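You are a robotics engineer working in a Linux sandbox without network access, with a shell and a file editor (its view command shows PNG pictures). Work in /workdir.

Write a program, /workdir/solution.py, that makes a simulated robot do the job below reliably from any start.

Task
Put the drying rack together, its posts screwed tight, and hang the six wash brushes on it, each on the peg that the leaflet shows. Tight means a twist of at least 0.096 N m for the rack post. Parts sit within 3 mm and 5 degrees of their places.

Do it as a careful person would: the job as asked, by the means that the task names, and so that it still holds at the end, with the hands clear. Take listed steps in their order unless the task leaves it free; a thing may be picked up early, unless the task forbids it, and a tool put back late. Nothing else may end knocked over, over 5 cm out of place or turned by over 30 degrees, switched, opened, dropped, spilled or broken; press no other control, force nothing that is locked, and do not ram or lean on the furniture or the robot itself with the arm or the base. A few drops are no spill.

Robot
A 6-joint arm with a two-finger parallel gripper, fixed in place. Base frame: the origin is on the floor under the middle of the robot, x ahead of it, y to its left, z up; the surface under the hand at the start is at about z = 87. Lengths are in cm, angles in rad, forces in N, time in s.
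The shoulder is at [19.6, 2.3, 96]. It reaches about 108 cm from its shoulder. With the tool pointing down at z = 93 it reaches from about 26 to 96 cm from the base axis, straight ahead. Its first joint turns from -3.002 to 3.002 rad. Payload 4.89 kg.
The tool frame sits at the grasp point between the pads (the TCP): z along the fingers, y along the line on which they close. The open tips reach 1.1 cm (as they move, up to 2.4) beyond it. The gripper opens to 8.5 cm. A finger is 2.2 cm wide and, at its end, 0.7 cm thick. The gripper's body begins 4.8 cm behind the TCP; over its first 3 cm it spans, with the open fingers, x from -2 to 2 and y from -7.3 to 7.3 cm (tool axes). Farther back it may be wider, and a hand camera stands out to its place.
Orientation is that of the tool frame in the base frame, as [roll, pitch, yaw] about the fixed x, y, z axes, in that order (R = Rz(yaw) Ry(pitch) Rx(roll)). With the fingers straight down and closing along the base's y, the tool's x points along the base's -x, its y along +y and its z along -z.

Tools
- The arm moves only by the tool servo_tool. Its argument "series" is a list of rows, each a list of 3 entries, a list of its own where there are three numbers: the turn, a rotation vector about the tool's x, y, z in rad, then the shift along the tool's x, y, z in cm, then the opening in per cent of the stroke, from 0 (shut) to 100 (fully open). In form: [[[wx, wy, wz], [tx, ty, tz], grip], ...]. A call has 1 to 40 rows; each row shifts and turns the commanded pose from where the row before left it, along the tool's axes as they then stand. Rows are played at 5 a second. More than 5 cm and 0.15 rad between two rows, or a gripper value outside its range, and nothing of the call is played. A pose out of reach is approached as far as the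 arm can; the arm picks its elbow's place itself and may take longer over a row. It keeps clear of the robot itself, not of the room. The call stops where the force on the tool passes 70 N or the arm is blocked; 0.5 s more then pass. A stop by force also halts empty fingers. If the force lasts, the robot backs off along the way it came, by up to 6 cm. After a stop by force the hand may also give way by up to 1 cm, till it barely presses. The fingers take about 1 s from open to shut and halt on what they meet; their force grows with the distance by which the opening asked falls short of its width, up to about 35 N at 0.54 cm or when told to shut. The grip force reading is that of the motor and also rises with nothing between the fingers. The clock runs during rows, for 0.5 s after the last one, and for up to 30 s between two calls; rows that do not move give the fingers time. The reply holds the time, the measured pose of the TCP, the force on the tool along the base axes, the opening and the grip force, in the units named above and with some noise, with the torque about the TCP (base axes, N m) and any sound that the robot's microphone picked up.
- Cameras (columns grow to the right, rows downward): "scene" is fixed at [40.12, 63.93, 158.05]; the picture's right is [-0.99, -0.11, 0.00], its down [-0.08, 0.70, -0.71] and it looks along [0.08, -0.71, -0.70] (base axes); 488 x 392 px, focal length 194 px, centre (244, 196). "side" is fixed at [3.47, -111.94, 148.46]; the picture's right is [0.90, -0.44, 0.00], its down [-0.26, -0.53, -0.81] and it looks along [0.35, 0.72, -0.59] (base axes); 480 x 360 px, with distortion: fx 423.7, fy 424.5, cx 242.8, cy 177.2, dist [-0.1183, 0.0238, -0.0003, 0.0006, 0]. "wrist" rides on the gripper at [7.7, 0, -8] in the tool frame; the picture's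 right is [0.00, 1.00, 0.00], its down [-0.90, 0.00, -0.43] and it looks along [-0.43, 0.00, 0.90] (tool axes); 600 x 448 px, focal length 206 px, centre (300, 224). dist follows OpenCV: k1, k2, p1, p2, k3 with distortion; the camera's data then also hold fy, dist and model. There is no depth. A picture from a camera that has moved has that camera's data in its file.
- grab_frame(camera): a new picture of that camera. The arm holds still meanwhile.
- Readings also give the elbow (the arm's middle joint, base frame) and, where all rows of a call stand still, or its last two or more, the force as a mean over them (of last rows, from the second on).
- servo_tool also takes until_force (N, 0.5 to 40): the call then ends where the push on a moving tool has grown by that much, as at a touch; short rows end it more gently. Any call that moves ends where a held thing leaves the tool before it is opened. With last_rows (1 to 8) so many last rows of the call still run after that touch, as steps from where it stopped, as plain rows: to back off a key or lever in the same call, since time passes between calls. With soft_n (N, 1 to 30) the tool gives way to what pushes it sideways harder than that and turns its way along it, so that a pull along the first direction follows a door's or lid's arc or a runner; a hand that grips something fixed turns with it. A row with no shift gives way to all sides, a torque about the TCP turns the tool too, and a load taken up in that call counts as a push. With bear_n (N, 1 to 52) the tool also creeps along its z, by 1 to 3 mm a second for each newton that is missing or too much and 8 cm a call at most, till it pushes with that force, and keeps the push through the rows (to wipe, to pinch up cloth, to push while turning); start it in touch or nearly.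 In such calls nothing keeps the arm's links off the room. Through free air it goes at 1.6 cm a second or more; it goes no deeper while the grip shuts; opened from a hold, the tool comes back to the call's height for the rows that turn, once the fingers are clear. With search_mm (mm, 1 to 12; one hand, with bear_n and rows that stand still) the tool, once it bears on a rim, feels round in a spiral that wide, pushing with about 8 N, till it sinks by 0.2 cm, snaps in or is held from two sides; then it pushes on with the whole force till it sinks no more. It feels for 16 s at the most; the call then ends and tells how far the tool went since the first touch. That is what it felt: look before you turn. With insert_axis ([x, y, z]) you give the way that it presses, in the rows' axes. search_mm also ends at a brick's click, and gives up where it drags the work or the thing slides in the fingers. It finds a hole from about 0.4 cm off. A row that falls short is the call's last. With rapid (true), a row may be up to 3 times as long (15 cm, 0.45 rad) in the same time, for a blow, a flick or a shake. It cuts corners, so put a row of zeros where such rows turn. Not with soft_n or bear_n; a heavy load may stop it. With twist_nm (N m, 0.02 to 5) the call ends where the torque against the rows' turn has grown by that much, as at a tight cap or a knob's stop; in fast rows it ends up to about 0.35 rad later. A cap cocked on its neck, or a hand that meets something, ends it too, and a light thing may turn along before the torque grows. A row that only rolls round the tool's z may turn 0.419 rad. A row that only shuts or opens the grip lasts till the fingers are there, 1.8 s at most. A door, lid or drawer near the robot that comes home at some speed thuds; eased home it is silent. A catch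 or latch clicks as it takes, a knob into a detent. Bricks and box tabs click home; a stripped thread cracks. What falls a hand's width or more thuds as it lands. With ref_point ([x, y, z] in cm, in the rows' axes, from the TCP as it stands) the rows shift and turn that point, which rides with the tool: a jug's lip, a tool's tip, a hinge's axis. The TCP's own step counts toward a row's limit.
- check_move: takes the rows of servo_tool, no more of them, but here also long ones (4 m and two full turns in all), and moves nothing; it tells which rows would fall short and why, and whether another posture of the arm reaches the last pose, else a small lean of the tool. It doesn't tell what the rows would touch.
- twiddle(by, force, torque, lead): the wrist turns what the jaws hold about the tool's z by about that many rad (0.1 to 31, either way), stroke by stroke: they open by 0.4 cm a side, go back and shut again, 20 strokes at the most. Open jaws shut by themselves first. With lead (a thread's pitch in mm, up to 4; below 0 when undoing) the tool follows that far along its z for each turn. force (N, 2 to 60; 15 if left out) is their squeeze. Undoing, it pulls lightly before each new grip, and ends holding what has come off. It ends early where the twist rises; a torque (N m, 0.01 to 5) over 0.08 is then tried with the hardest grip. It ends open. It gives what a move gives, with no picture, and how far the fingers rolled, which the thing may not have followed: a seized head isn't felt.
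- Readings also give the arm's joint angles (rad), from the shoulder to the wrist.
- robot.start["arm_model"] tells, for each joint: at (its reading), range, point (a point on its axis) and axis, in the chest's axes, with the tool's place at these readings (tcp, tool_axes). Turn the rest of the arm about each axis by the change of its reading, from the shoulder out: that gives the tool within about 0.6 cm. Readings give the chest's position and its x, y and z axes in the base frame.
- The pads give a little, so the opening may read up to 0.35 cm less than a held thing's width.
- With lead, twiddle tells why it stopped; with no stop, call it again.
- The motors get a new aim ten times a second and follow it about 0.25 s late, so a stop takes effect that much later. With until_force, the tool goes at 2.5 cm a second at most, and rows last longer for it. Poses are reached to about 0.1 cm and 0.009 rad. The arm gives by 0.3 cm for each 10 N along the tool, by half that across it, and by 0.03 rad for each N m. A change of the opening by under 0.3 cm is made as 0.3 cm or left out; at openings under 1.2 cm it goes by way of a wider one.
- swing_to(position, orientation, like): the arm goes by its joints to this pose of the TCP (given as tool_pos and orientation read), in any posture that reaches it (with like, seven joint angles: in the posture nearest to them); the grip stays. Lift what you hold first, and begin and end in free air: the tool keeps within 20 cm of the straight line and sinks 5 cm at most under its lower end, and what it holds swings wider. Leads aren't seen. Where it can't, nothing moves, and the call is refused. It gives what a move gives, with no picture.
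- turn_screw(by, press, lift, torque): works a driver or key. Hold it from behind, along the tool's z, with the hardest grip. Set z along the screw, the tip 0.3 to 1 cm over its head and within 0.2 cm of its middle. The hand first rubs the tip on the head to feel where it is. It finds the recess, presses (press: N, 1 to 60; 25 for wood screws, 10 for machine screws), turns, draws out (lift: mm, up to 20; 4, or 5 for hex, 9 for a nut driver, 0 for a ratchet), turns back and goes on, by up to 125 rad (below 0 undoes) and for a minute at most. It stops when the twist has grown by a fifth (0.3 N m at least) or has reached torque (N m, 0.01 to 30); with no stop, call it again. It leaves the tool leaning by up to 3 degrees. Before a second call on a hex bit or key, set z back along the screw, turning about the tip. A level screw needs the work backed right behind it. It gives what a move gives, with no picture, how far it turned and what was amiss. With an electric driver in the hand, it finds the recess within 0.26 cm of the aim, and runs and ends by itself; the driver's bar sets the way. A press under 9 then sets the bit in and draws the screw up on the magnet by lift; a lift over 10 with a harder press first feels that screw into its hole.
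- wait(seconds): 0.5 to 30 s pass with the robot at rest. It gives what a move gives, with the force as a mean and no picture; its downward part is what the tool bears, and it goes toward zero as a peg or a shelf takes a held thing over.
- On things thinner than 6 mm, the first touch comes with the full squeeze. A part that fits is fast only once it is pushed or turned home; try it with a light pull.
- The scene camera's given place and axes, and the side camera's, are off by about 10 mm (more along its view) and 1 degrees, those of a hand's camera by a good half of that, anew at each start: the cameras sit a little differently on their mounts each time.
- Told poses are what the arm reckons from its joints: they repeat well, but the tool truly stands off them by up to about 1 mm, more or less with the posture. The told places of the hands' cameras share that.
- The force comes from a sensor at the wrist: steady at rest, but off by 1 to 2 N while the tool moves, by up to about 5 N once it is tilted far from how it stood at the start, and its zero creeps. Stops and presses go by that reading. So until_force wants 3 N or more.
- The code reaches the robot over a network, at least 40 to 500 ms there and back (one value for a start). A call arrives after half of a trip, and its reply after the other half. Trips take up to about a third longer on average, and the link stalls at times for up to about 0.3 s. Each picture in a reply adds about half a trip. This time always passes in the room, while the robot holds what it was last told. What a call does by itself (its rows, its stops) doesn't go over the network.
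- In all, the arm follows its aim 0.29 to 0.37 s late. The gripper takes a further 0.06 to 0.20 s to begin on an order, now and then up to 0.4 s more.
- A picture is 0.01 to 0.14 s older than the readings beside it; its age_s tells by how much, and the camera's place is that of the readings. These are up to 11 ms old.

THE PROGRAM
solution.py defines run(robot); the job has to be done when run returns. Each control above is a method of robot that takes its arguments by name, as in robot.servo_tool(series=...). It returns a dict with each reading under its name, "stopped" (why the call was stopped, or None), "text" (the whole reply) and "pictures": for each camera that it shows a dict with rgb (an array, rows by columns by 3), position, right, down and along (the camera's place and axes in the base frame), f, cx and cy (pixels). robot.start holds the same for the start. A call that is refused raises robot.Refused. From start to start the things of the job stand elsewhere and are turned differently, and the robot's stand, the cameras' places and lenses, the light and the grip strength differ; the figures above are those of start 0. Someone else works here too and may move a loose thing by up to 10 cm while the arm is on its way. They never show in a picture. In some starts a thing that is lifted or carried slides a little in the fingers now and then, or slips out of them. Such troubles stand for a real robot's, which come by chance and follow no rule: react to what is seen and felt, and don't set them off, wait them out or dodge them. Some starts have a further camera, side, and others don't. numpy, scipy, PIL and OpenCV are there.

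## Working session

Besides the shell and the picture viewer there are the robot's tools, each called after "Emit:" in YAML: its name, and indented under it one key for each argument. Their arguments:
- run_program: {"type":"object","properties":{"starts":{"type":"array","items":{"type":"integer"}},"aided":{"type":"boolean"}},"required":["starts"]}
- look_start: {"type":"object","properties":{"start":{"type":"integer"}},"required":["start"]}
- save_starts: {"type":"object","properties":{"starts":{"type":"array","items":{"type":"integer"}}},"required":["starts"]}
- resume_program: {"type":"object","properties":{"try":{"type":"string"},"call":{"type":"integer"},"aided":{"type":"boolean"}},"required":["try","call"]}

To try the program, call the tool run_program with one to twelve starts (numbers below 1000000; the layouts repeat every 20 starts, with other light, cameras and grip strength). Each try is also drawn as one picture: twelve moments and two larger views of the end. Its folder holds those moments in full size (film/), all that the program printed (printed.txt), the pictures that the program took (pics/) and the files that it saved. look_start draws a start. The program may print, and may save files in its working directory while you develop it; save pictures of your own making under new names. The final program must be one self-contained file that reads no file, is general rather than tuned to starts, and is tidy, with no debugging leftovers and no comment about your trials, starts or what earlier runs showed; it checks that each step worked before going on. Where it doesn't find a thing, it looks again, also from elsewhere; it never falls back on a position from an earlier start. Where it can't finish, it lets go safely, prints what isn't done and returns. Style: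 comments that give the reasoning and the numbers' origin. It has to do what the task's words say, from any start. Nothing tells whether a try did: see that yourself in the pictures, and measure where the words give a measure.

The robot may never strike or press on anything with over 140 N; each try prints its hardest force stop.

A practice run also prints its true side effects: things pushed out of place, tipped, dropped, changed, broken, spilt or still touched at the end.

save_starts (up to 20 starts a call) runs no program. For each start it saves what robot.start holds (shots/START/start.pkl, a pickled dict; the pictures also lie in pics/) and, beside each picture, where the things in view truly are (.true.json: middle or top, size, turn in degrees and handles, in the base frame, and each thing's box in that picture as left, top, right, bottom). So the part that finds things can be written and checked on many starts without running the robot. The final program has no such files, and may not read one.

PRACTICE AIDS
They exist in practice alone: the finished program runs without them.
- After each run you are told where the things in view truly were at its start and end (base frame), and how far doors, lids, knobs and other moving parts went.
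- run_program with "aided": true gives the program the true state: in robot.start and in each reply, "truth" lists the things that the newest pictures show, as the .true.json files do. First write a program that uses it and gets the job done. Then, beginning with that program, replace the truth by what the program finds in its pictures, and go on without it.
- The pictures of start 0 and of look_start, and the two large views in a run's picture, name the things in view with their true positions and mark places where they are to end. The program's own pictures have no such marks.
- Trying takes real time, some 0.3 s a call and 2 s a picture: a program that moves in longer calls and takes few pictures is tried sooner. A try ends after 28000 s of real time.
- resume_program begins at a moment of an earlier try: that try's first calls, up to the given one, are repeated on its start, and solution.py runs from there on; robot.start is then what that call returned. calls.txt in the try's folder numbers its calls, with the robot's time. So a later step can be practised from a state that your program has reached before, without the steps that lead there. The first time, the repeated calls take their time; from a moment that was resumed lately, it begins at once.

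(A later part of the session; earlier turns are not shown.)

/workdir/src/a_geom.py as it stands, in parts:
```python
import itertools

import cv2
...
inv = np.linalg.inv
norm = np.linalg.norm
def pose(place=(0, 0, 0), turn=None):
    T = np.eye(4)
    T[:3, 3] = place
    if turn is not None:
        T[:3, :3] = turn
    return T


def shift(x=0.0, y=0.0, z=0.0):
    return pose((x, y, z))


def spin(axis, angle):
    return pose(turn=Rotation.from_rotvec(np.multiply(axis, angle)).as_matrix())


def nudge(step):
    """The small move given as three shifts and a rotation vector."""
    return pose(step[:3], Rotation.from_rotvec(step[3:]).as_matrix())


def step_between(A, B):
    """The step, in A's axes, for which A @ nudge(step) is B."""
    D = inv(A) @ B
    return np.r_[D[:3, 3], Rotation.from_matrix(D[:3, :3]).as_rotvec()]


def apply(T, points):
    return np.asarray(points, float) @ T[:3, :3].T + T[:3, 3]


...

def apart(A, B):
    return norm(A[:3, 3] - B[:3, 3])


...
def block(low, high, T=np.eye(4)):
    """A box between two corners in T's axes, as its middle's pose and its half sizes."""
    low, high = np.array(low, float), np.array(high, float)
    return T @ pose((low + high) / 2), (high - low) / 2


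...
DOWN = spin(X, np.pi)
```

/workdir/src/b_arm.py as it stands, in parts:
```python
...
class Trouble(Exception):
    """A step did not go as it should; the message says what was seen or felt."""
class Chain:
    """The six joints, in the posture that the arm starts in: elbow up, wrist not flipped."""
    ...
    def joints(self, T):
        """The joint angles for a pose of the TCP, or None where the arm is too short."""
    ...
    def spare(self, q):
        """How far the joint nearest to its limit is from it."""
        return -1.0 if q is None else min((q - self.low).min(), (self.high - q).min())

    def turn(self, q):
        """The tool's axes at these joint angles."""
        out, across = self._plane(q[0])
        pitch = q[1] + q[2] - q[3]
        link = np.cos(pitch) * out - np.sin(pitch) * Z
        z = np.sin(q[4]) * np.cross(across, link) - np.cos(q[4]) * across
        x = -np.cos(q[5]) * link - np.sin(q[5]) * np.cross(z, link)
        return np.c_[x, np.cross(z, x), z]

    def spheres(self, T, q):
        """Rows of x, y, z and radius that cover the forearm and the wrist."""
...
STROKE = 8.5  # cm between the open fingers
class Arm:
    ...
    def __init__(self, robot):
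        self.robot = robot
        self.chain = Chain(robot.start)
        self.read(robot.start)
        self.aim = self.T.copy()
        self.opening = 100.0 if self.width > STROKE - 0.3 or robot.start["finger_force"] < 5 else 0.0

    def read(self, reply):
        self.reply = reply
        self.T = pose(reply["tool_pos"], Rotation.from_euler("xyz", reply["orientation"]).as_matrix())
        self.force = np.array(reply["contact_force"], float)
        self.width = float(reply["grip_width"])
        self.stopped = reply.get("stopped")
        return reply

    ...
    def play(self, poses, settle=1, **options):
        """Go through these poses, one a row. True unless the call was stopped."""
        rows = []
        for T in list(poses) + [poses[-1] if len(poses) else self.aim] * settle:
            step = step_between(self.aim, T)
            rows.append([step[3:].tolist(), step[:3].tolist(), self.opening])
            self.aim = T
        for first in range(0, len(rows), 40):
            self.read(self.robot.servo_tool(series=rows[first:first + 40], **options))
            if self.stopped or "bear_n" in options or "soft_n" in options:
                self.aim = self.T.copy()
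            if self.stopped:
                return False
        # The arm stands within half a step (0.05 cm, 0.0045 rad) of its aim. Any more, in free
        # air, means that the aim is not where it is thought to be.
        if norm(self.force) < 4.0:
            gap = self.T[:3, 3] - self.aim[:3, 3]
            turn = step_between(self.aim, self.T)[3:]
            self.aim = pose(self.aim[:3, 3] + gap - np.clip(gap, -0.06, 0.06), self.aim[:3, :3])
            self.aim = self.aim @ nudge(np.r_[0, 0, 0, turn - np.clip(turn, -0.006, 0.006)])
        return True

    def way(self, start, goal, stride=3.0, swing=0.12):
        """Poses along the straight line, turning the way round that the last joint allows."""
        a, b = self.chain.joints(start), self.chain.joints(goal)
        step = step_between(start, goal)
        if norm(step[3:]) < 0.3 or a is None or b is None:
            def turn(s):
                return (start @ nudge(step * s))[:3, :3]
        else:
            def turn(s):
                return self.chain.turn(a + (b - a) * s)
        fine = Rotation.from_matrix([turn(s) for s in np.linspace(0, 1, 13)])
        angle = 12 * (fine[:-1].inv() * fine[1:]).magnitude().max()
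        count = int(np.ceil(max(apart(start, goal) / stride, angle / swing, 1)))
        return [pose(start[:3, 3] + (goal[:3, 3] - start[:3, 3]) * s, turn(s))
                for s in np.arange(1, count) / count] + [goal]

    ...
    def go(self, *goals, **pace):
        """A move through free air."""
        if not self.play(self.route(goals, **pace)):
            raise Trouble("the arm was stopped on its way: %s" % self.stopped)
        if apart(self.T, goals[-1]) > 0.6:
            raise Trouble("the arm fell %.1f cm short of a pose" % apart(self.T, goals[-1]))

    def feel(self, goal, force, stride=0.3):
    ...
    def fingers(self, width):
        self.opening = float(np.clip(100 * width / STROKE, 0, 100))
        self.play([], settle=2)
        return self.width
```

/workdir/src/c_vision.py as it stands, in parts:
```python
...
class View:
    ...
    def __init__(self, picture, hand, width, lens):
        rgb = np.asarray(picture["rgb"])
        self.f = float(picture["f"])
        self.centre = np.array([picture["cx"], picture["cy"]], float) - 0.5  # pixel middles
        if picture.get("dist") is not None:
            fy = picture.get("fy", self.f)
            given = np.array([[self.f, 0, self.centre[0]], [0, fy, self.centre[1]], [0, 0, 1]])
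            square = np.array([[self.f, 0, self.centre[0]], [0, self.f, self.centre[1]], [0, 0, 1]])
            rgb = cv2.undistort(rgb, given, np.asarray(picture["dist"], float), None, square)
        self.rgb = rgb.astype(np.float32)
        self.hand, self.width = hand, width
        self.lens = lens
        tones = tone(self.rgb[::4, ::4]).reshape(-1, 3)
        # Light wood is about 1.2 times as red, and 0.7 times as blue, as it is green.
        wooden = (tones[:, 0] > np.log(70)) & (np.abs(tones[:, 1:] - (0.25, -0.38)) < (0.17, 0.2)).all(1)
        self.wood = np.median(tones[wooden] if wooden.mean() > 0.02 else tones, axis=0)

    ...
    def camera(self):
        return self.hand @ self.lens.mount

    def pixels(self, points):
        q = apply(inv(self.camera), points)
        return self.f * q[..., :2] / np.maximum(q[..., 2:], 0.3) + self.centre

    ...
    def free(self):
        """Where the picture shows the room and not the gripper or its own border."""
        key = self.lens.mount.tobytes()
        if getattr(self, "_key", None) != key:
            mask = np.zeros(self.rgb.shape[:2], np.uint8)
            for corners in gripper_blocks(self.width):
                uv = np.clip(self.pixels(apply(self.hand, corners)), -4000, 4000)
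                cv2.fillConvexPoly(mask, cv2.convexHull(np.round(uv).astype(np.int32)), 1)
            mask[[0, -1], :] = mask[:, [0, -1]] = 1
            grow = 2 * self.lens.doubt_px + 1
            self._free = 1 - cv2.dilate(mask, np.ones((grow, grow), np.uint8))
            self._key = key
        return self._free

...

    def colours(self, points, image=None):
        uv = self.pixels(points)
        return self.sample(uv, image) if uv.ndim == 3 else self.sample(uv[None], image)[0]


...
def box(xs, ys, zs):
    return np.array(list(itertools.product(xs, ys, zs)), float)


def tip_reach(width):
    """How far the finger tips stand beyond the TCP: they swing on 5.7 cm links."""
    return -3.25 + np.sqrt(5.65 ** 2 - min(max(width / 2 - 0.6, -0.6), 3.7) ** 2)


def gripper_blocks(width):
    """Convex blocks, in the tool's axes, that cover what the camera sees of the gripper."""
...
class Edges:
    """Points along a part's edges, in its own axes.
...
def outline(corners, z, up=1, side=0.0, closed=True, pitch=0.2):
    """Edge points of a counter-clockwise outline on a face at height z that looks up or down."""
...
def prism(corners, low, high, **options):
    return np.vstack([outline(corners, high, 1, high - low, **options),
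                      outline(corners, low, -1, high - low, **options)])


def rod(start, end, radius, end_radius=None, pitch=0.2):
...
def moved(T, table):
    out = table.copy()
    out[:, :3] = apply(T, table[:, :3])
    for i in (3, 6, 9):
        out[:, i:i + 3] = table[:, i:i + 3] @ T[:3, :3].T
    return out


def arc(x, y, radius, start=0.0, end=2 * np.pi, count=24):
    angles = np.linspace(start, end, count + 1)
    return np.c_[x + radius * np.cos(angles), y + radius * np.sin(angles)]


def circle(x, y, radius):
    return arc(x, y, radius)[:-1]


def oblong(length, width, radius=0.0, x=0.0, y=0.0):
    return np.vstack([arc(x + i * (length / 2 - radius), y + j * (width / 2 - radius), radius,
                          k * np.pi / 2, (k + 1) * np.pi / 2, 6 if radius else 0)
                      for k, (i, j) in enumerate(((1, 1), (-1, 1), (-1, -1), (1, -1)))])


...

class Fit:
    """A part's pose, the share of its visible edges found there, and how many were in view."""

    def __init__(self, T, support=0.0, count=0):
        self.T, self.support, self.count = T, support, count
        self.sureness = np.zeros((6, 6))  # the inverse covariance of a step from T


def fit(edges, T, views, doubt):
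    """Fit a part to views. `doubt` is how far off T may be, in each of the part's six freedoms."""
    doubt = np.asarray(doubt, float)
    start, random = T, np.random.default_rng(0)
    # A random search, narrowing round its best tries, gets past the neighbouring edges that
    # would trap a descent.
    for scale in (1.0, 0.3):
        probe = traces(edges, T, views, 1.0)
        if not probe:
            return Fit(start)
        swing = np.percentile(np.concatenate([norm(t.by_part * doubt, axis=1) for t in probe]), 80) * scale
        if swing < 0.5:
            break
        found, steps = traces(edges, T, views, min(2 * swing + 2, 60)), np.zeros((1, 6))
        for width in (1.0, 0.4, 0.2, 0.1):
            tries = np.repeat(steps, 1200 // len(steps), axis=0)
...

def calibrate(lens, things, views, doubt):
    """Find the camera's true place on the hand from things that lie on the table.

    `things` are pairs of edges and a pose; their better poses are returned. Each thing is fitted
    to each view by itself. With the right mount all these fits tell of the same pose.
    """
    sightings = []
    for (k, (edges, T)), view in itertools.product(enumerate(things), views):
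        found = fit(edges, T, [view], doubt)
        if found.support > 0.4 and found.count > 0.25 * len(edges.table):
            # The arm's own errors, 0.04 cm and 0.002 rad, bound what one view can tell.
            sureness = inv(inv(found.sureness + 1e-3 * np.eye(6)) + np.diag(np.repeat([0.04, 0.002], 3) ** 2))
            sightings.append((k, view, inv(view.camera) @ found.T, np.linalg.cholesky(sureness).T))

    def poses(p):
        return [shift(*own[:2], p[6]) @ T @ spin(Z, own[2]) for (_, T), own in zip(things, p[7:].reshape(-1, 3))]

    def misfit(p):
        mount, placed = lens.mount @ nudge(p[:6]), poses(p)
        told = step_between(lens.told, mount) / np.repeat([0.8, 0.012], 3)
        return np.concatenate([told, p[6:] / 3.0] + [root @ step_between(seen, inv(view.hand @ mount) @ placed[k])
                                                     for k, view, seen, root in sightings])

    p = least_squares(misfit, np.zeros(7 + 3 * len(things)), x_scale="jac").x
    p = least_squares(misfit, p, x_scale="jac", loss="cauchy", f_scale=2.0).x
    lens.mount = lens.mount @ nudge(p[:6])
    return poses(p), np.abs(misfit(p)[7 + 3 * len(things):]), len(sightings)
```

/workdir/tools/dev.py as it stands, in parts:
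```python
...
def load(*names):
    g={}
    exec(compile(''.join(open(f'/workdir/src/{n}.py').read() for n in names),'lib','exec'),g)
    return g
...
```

```bash
cd /workdir; python3 - <<'E'
s=open('src/a_geom.py').read()
s=s.replace("import itertools\n","import copy\nimport itertools\n")
s=s.replace('''def apart(A, B):''','''def bearing(v):
    return np.arctan2(v[1], v[0])


def apart(A, B):''')
open('src/a_geom.py','w').write(s)

s=open('src/b_arm.py').read()
s=s.replace('''    def turn(self, q):''','''    def radius(self, z):
        """How far from the foot the tool gets pointing down at height z, with the elbow still bent."""
        stretch = 0.98 * (self.upper + self.fore)
        return np.hypot(np.sqrt(stretch ** 2 - (z + self.hand - self.foot[2]) ** 2) + self.wrist_link, self.wrist_side)

    def turn(self, q):''')
old=s[s.index("        # The arm stands within half a step"):s.index("    def way(self")]
s=s.replace(old,"        return True\n\n")
s=s.replace('''            raise Trouble("the arm fell %.1f cm short of a pose" % apart(self.T, goals[-1]))
''','''            short, self.aim = apart(self.T, goals[-1]), self.T.copy()
            raise Trouble("the arm fell %.1f cm short of a pose" % short)
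        # The arm stands within half a step (0.05 cm, 0.0045 rad) of its aim. Any more is sag or
        # drift, which the next move is to make good.
        gap, turn = self.T[:3, 3] - self.aim[:3, 3], step_between(self.aim, self.T)[3:]
        self.aim = pose(gap - np.clip(gap, -0.06, 0.06)) @ self.aim @ spin(turn - np.clip(turn, -0.006, 0.006), 1)
''')
s=s.replace('''        self.opening = 100.0 if self.width > STROKE - 0.3 or robot.start["finger_force"] < 5 else 0.0
''','''        self.opening = min(100 * self.width / STROKE, 100.0)
''')
open('src/b_arm.py','w').write(s)

s=open('src/c_vision.py').read()
s=s.replace('''        self.lens = lens
        tones''','''        self.lens, self.screens, self._masks = lens, [], {}
        tones''')
old=s[s.index("        key = self.lens.mount.tobytes()"):s.index("    def colours(")]
new='''        key = (self.lens.mount.tobytes(), self.lens.doubt_px)
        if key not in self._masks:
            mask = np.zeros(self.rgb.shape[:2], np.uint8)
            for corners in gripper_blocks(self.width):
                uv = np.clip(self.pixels(apply(self.hand, corners)), -4000, 4000)
                cv2.fillConvexPoly(mask, cv2.convexHull(np.round(uv).astype(np.int32)), 1)
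            grow = 2 * self.lens.doubt_px + 1
            mask = cv2.dilate(mask, np.ones((grow, grow), np.uint8))
            mask[:3] = mask[-3:] = mask[:, :3] = mask[:, -3:] = 1
            self._masks.clear()
            self._masks[key] = 1 - mask
        return self._masks[key]

    def behind(self, blocks):
        """The same view, in which these boxes hide what lies behind them."""
        view = copy.copy(self)
        view.screens = blocks
        return view

    def shows(self, points):
        shown = (apply(inv(self.camera), points)[..., 2] > 1.0) & (self.colours(points, self.free()) > 0)
        if self.screens:
            into = inv(np.array([middle for middle, _ in self.screens]))
            half = np.array([half for _, half in self.screens])[:, None] - 0.08
            eye = (into @ self.camera[:, 3])[:, None, :3]
            ray = (points - self.camera[:3, 3]) @ into[:, :3, :3].transpose(0, 2, 1) + 1e-9
            cuts = np.array([(-half - eye) / ray, (half - eye) / ray])
            enter, leave = cuts.min(0).max(-1), cuts.max(0).min(-1)
            shown &= ~((enter < leave) & (enter < 1) & (leave > 0)).any(0)
        return shown

'''
s=s.replace(old,new)
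old=s[s.index("class Fit:"):s.index("    # A random search")]
new='''class Fit:
    """A part's pose, the share of its visible edges found there, and how many were in view."""

    def __init__(self, T, support=0.0, count=0):
        self.T, self.support, self.count = T, support, count
        self.sureness = np.zeros((6, 6))  # the inverse covariance of a step from T
        self.likeness = 1.0  # how well the colour agrees

    @property
    def merit(self):
        """True fits score 0.6 to 0.9, and fits to grain, shadows or other things under 0.5."""
        return self.support * min(self.likeness / 0.55, 1) * min(self.count / 60, 1)

    @property
    def good(self):
        return self.merit > 0.5


def fit(edges, T, views, doubt):
    """Fit a part to views. `doubt` is how far off T may be, in each of the part's six freedoms."""
    doubt = np.asarray(doubt, float)
    start, random = T, np.random.default_rng(0)
'''
s=s.replace(old,new)
old=s[s.index("def calibrate("):]
new='''def calibrate(lens, T, sightings):
    """Find the camera's true place on the hand from sightings, pairs of a view and a fit, of a
    thing that lies level near T. With the right mount they all tell of the same pose.

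    Returns that pose and the number of sightings that agree with it.
    """
    # The arm's own errors, 0.04 cm and 0.002 rad, bound what one view can tell.
    floor = np.diag(np.repeat([0.04, 0.002], 3) ** 2)
    seen = [(view.hand, inv(view.camera) @ found.T, np.linalg.cholesky(inv(inv(found.sureness + 1e-3 * np.eye(6)) + floor)).T)
            for view, found in sightings]

    def placed(p):
        return shift(*p[6:9]) @ T @ spin(Z, p[9])

    def misfit(p):
        mount = lens.mount @ nudge(p[:6])
        told = step_between(lens.told, mount) / np.repeat([0.8, 0.012], 3)
        return np.concatenate([told] + [root @ step_between(sighted, inv(hand @ mount) @ placed(p))
                                        for hand, sighted, root in seen])

    p = least_squares(misfit, np.zeros(10), x_scale="jac").x
    p = least_squares(misfit, p, x_scale="jac", loss="cauchy", f_scale=2.0).x
    agreeing = int((norm(misfit(p)[6:].reshape(-1, 6), axis=1) < 6).sum())
    lens.mount = lens.mount @ nudge(p[:6])
    return placed(p), agreeing
'''
s=s.replace(old,new)
open('src/c_vision.py','w').write(s)
E
cat > src/d_parts.py <<'E'


# ---------------------------------------------------------------------------------------------
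# The parts. Sizes were measured in close pictures of them, in cm.
# ---------------------------------------------------------------------------------------------
class Part:
    """What a kind of thing looks like, the boxes that it fills, and how it may be held.

    `paint` are points on its plain faces and `tint` is their tone less the table's. `rests` are
    the ways in which it lies on the table. `even` says that half a turn about z leaves it the
    same. `grain` is the step, in cm, of a search for it.
    """

    def __init__(self, name, edges, boxes, paint, tint, grips=(), rests=(np.eye(4),), even=False, grain=0.25):
        self.name, self.edges, self.boxes = name, Edges(edges), boxes
        self.paint, self.tint = np.array(paint, float), np.array(tint)
        self.grips, self.rests, self.even, self.grain = grips, rests, even, grain
        self.middle = (np.min(boxes, axis=(0, 1)) + np.max(boxes, axis=(0, 1))) / 2

    def likeness(self, tones):
        # Shade and glare change brightness by a half, and wash out a third of a strong hue.
        spread = np.r_[0.5, np.full(2, 0.07 + 0.3 * norm(self.tint[1:]))]
        return np.exp(-0.5 * (((tones - self.tint) / spread) ** 2).sum(-1))

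    def blocks(self, T):
        return [block(low, high, T) for low, high in self.boxes]


class Grip:
    """The tool's pose T in a part's axes, with the widths that go with it.

    In `frame` the fingers close along y, lean about y and reach down to the point `low`. They
    come open by `opening` from `clear` cm away, and then are told the width `shut`.
    """

    def __init__(self, low, width, opening, lean=0.0, flip=0.0, shut=0.0, clear=5.0, frame=np.eye(4)):
        tips = shift(*low) @ shift(z=1.1 * abs(np.sin(lean)))
        self.T = frame @ tips @ spin(Y, lean) @ spin(Z, flip) @ DOWN @ shift(z=-tip_reach(width))
        self.width, self.opening, self.shut, self.clear = width, opening, shut, clear


FLIPS = (0.0, np.pi)  # the camera to one side or the other
LEANS = (0.0, 0.35, -0.35)  # leaning gains 7 cm of reach
ROUND = np.radians([0, 30, -30, 60, -60, 90, -90, 120, -120, 150, -150, 180])

# Base: origin under its middle, x to the right as seen from the front, y toward the studs. It
# is wider than the gripper opens, so it is held by the wall between its recesses; once the
# dishes are in, their end walls are pinched with it.
BASE_TOP, STUD_TOP, RECESS_FLOOR = 1.95, 3.2, 1.25
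STUDS = ((-7.6, 2.4), (7.6, 2.4))
RECESSES = ((-5.8, -1.7), (5.8, -1.7))
BASE = Part(
    "base",
    np.vstack([prism(oblong(24.4, 9.8, 0.62), 0, BASE_TOP, pitch=0.3)]
              + [outline(oblong(11.16, 4.14, 0, x, y)[::-1], BASE_TOP, side=0.8, pitch=0.3) for x, y in RECESSES]
              + [rod((x, y, BASE_TOP + 0.1), (x, y, STUD_TOP - 0.2), 0.22, pitch=0.1) for x, y in STUDS]),
    [((-12.2, -4.9, 0), (12.2, 4.9, BASE_TOP))] + [((x - 0.25, y - 0.25, BASE_TOP), (x + 0.25, y + 0.25, STUD_TOP)) for x, y in STUDS],
    box(np.linspace(-11, 11, 23), (1.0, 1.6, 3.2, 4.2, -4.3), (BASE_TOP,)), (-0.6, -0.17, 0.21),
    [Grip((-1.2, 0, RECESS_FLOOR + 0.13), 0.44, 2.5, flip=flip, clear=4.0, frame=spin(Z, np.pi / 2)) for flip in FLIPS],
    grain=0.4)
FILLED_BASE_GRIPS = [Grip((-1.7, 0, RECESS_FLOOR + 0.5), 0.9, 2.8, lean, flip, clear=4.0, frame=spin(Z, np.pi / 2))
                     for lean in (0, 0.2, -0.2) for flip in FLIPS]

# Dish: origin under its middle, x along it. The tips stay above the recess's 0.7 cm deep wall.
DISH_TOP = 1.66
DISH = Part(
    "dish",
    np.vstack([outline(oblong(10.96, 3.96, 0.5), DISH_TOP, side=1.4),
               outline(oblong(10.5, 3.5, 0.28)[::-1], DISH_TOP, side=1.4)]),
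    [((-5.5, -2, 0), (5.5, 2, DISH_TOP))],
    box(np.linspace(-4.5, 4.5, 13), (-1, 0, 1), (1.0,)), (0.3, -0.16, 0.18),
    [Grip((x, 0, 0.9), 3.96, 5.4, lean, flip, shut=3.6) for x in (0, 2.5, -2.5) for lean in LEANS for flip in FLIPS],
    even=True, grain=0.2)

# Post: origin in the middle of its foot, z up to the brass pin. Standing, it is taken from above,
# as deep as its pin allows; lying, it is taken from the side, with the camera toward its foot.
POST_SHOULDER, POST_TOP = 16.9, 18.8
POST = Part(
    "post",
    np.vstack([rod((0, 0, 0.2), (0, 0, POST_SHOULDER - 0.2), 0.99),
               outline(circle(0, 0, 0.95), POST_SHOULDER, side=3, pitch=0.15),
               outline(circle(0, 0, 0.97), 0, -1, side=3, pitch=0.15),
               rod((0, 0, POST_SHOULDER + 0.2), (0, 0, POST_TOP - 0.4), 0.38, pitch=0.1),
               outline(circle(0, 0, 0.24), POST_TOP, side=1, pitch=0.1)]),
    [((-0.95, -0.95, 0), (0.95, 0.95, POST_SHOULDER)), ((-0.38, -0.38, POST_SHOULDER), (0.38, 0.38, POST_TOP))],
    box((0,), (0,), np.linspace(1, 16, 31)), (-0.2, 0.07, -0.15),
    [Grip((0, 0, POST_SHOULDER - 4.2), 2.0, 3.6, flip=flip, clear=8.0) for flip in ROUND]
    + [Grip((x, 0, -0.8), 2.0, 3.4, lean, np.pi, frame=spin(Y, -np.pi / 2)) for x in (12, 9, 15) for lean in (0.35, 0.6, 0.1)],
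    [shift(z=1.0) @ spin(Y, np.pi / 2)])

# Holder: a slab with two pins, on which the posts stand at first.
HOLDER_TOP = 1.2
HOLDER = Part(
    "holder", prism(oblong(12.0, 5.6), 0, HOLDER_TOP),
    [((-6, -2.8, 0), (6, 2.8, HOLDER_TOP)), ((-3.5, -0.3, 0), (3.5, 0.3, 2.3))],
    box(np.linspace(-5.3, 5.3, 11), (-2, 2), (HOLDER_TOP,)), (-0.85, 0.155, -0.1), even=True, grain=0.3)

# Rail: origin under the middle of the bar, x along it, the pegs pointing to -y. A finger fits
# between two pegs.
RAIL_TOP, RAIL_HALF, PEG_HEIGHT, PEG_LENGTH = 1.6, 1.2, 0.8, 3.1
PEGS = [(k - 2.5) * 3.79 for k in range(6)]
PEG = np.vstack([rod((0, 0, 0.3), (0, 0, 2.5), 0.19), rod((0, 0, 2.75), (0, 0, 3.07), 0.29, 0.12, pitch=0.1),
                 outline(circle(0, 0, 0.29), 2.73, side=0.5, pitch=0.12)])
RAIL = Part(
    "rail",
    np.vstack([prism(oblong(23.0, 2 * RAIL_HALF), 0, RAIL_TOP)]
              + [outline(circle(x, 0, 0.46), RAIL_TOP, pitch=0.1) for x, _ in STUDS]
              + [moved(shift(x, -RAIL_HALF, PEG_HEIGHT) @ spin(X, np.pi / 2), PEG) for x in PEGS]),
    [((-11.5, -RAIL_HALF, 0), (11.5, RAIL_HALF, RAIL_TOP))]
    + [((x - 0.2, -RAIL_HALF - PEG_LENGTH, 0.6), (x + 0.2, -RAIL_HALF, 1.0)) for x in PEGS],
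    box(np.linspace(-6, 6, 13), (-0.6, 0, 0.6), (RAIL_TOP,)), (0.14, 0.01, -0.06),
    [Grip((0, 0, 0.28), 2.4, 4.0, lean, flip) for lean in (0, 0.25, -0.25) for flip in FLIPS])

# Brush: origin in the middle of its eye, x from the bristles to the eye, z through the flat side.
# At first the brushes lie across the two bars of a rest.
BRUSH_HALF, EYE_RADIUS, ON_REST = 0.31, 0.48, 1.55
REST_BARS = [((x - 0.5, -2.2, -ON_REST), (x + 0.5, 2.2, -0.35)) for x in (-1.15, -9.65)]


def brush(colour, width, length, tint):
    end, half = 0.94 - length, width / 2
    ferrule = end + 4.58
    flank = np.array([(ferrule, half), (ferrule + 0.55, half), (ferrule + 2.05, 0.63),
                      (-4.5, 0.685), (-2.05, 0.59), (-0.52, 0.72)])
    handle = np.vstack([flank * (1, -1), arc(0, 0, 0.89, -2.2, 2.2)[1:-1], flank[::-1]])
    bristles = [(end + 2.7, half - 0.04), (end, half - 0.09), (end, 0.09 - half), (end + 2.7, 0.04 - half)]
    edges = [prism(handle, -BRUSH_HALF, BRUSH_HALF, closed=False, pitch=0.15),
             outline(circle(0, 0, EYE_RADIUS), BRUSH_HALF, pitch=0.08),
             outline(bristles, 0.26, side=0.5, closed=False)]
    edges += [outline([(x, -half), (x, half)], BRUSH_HALF, closed=False) for x in (end + 2.73, ferrule)]
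    boxes = [((ferrule + 1.3, -0.7, -BRUSH_HALF), (0.9, 0.7, BRUSH_HALF)),
             ((end, -half, -BRUSH_HALF), (ferrule + 1.3, half, BRUSH_HALF))]
    # The handle's belly is gripped with a lean: hanging it, the hand then points a little down,
    # which keeps the wrist off its straight, singular posture. On the table the tips go less deep.
    grips = [Grip((x, 0, low), 1.37, 2.7, lean) for x in (-4.5, -3.0) for low in (-0.88, -0.2) for lean in (0.35, 0.5, 0.2, 0.65)]
    grips += [Grip((x, 0, -0.2), 1.37, 2.7, lean, flip) for x in (-4.5, -2.2) for lean in (0, -0.35, 0.35) for flip in FLIPS]
    return Part(colour + " brush", np.vstack(edges), boxes, box(np.linspace(ferrule + 0.5, -1, 20), (-0.25, 0.25), (0,)),
                tint, grips, [shift(z=BRUSH_HALF)])


# In the order in which the leaflet shows them on the pegs, from left to right: widest first.
BRUSHES = [brush("red", 3.4, 15.1, (-0.75, 1.05, 0.02)), brush("yellow", 3.0, 14.7, (-0.42, 0.04, -1.4)),
           brush("green", 2.6, 14.3, (-0.6, -0.78, -0.26)), brush("blue", 2.2, 13.9, (-0.58, -0.67, 0.78)),
           brush("white", 1.8, 13.5, (0.3, -0.14, 0.14)), brush("black", 1.4, 13.1, (-1.15, -0.11, 0.16))]
E
cat > src/e_room.py <<'E'


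# ---------------------------------------------------------------------------------------------
# Keeping clear: the arm is a set of spheres, what stands about is a set of boxes.
# ---------------------------------------------------------------------------------------------
# The robot's own camera mast and its head, triangulated in pictures of the scene camera.
MAST = [block((-11.7, -18.9, 80), (-7.7, -14.9, 160)), block((-11, -21, 151), (3, -7, 162))]


def hand_spheres(width):
    """Rows of x, y, z and radius, in the tool's axes: fingers, links, body and camera."""
    half, tip = width / 2, tip_reach(width)
    finger = [(x, half + 0.4, tip - back, 0.42) for x in (-0.75, 0, 0.75) for back in (0.38, 1.2)]
    finger += [(0, half + 1.0, tip - 2.6, 1.2), (0, half + 1.5, tip - 4.5, 1.8),
               (0, half / 2 + 3.0, -4.6, 2.2), (0, 4.3, -7.0, 2.5)]
    body = [(0, 0, -7.6, 3.0), (0, 0, -11.0, 4.2), (0, 0, -15.0, 4.2), (0, 0, -19.0, 4.5),
            (8.3, 0, -9.3, 2.9), (5.0, 0, -11.5, 2.2)]
    return np.vstack([finger, np.multiply(finger, (1, -1, 1, 1)), body])


def frame_points(blocks):
    """Spheres of no size over the boxes' edges and faces: they stand for a part that moves."""
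    points = np.vstack([apply(middle, box(*[np.linspace(-h, h, 2 + int(2 * h / 1.7)) for h in half]))
                        for middle, half in blocks])
    return np.c_[points, np.zeros(len(points))]


class Room:
    """Gaps between the arm, with what it holds, and a set of boxes, the first being the table."""

    MARGIN = 1.2  # cm: rows cut corners, and the boxes' places are known only so well

    def __init__(self, arm, blocks, load=None, width=None):
        self.arm = arm
        blocks = blocks + MAST
        self.into = np.array([inv(middle) for middle, _ in blocks])
        self.half = np.array([half for _, half in blocks])
        self.hand = hand_spheres(arm.width if width is None else width)
        if load is not None:
            self.hand = np.vstack([self.hand, load])

    def distances(self, spheres):
        """The gap from each box to the nearest of these spheres."""
        out = np.abs(spheres[:, :3] @ self.into[:, :3, :3].transpose(0, 2, 1)
                     + self.into[:, None, :3, 3]) - self.half[:, None]
        return (norm(np.maximum(out, 0), axis=2) + np.minimum(out.max(2), 0) - spheres[:, 3]).min(1)

    def gaps(self, T):
        """The gap to each box and the joint angles; None for a pose that the arm can't take, or
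        only with its elbow or its wrist all but straight."""
        q = self.arm.chain.joints(T)
        if self.arm.chain.spare(q) < 0.03 or q[2] < 0.15 or abs(np.sin(q[4])) < 0.15:
            return None, None
        hand = np.c_[apply(T, self.hand[:, :3]), self.hand[:, 3]]
        return self.distances(np.vstack([hand, self.arm.chain.spheres(T, q)])), q

    def gap(self, *poses):
        """The least gap at these poses; far below zero if one of them is out of reach. The table
        is known to within 0.1 cm, so any gap to it counts as ample."""
        least = np.inf
        for T in poses:
            gaps = self.gaps(T)[0]
            if gaps is None or gaps[0] < 0:
                return -100.0
            least = min(least, gaps[1:].min())
        return least

    def passes(self, start, goal, least):
        last = self.arm.chain.joints(start)
        for T in self.arm.way(start, goal, stride=1.2, swing=0.08):
            gaps, q = self.gaps(T)
            if gaps is None or (gaps < least).any() or (last is not None and np.abs(q - last).max() > 0.5):
                return False
            last = q
        return True

    def path(self, start, goal, heights, stations):
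        """The shortest clear way: straight, or backing off, rising and passing by a station."""
        here, there = self.gaps(start)[0], self.gaps(goal)[0]
        if there is None:
            return None
        # The hand may leave, or come to, a box that is nearer than the margin, but no nearer.
        least = np.minimum(self.MARGIN, there if here is None else np.minimum(here, there)) - 0.15

        def raised(T, z):
            return pose((T[0, 3], T[1, 3], max(T[2, 3], z)), T[:3, :3])

        ways = []
        for z, back, fore in itertools.product([0, *heights], (0, 6), (0, 6)):
            leave, come = start @ shift(z=-back), goal @ shift(z=-fore)
            a, b = raised(leave, z), raised(come, z)
            middles = [[], [pose(a[:3, 3], b[:3, :3])], [pose(b[:3, 3], a[:3, :3])]]
            for x, y in stations:
                spot = (x, y, max(a[2, 3], b[2, 3]))
                middles.append([pose(spot, a[:3, :3]), pose(spot, b[:3, :3])])
            ways += [[start, leave, a, *middle, b, come, goal] for middle in middles]
        ways = [[start] + [b for a, b in zip(way, way[1:]) if not np.allclose(a, b)] for way in ways]
        ways.sort(key=lambda way: sum(apart(a, b) + 2.0 for a, b in zip(way, way[1:])))
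        known = {}

        def clear(a, b):
            key = a.tobytes() + b.tobytes()
            if key not in known:
                known[key] = self.passes(a, b, least)
            return known[key]

        return next((way[1:] or [goal] for way in ways if all(map(clear, way, way[1:]))), None)


def hand_turn(side, tilt=0.0):
    """Fingers down with the camera toward the heading `side`, then tipped toward the camera."""
    return spin(Z, side) @ spin(Y, -tilt) @ DOWN


def gaze(mount, target, turn, distance):
    """The tool's pose that shows the target 15 degrees over the picture's middle, off the fingers."""
    sight = apply(mount, distance * np.array([0, -np.sin(0.26), np.cos(0.26)]))
    return pose(np.asarray(target) - turn[:3, :3] @ sight, turn[:3, :3])
E
python3 - <<'E'
import sys; sys.path.insert(0,'/workdir/tools')
from dev import *
L=load('a_geom','b_arm','c_vision','c_search','d_parts','e_room'); globals().update(L)
print(hand_turn(0,0.3)[:3,:3]); print(BRUSHES[0].grips[0].T, shift(-4.5,0,-0.5)@spin(Y,np.radians(20))@DOWN@shift(0,0,-2.39)); print(BASE.grips[0].T, DISH.grips[0].T, POST.grips[0].T,POST.grips[12].T)
st=pickle.load(open('/workdir/shots/0/start.pkl','rb')); c=Chain(st); print([c.radius(z) for z in (91,95,105,106,111)],c.low,c.high,c.foot)
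E
```

```text
[[ 0.955 -0.     0.296]
 [ 0.    -1.    -0.   ]
 [ 0.296  0.    -0.955]]
[[ 0.939  0.    -0.343 -3.677]
 [ 0.    -1.    -0.     0.   ]
 [-0.343  0.    -0.939  1.751]
 [ 0.     0.     0.     1.   ]] [[ 0.94   0.    -0.342 -3.683]
 [ 0.    -1.    -0.     0.   ]
 [-0.342  0.    -0.94   1.746]
 [ 0.     0.     0.     1.   ]]
[[ 0.     1.     0.    -0.   ]
 [ 1.    -0.    -0.    -1.2  ]
 [ 0.     0.    -1.     3.767]
 [ 0.     0.     0.     1.   ]] [[ 1.     0.     0.     0.   ]
 [ 0.    -1.    -0.     0.   ]
 [ 0.     0.    -1.     3.129]
 [ 0.     0.     0.     1.   ]] [[ 1.     0.     0.     0.   ]
 [ 0.    -1.    -0.     0.   ]
 [ 0.     0.    -1.    15.086]
 [ 0.     0.     0.     1.   ]] [[-0.343 -0.     0.939 -1.818]
 [ 0.     1.     0.    -0.   ]
 [-0.939  0.    -0.343 12.818]
 [ 0.     0.     0.     1.   ]]
[np.float64(88.73950629956455), np.float64(87.65284378473989), np.float64(83.92439514947235), np.float64(83.46614717735561), np.float64(80.91880457199379)] [-2.967 -1.658  0.035 -1.152 -2.967 -3.054] [2.967 1.955 2.862 4.765 2.967 3.054] [ 6.    0.02 95.99]
```

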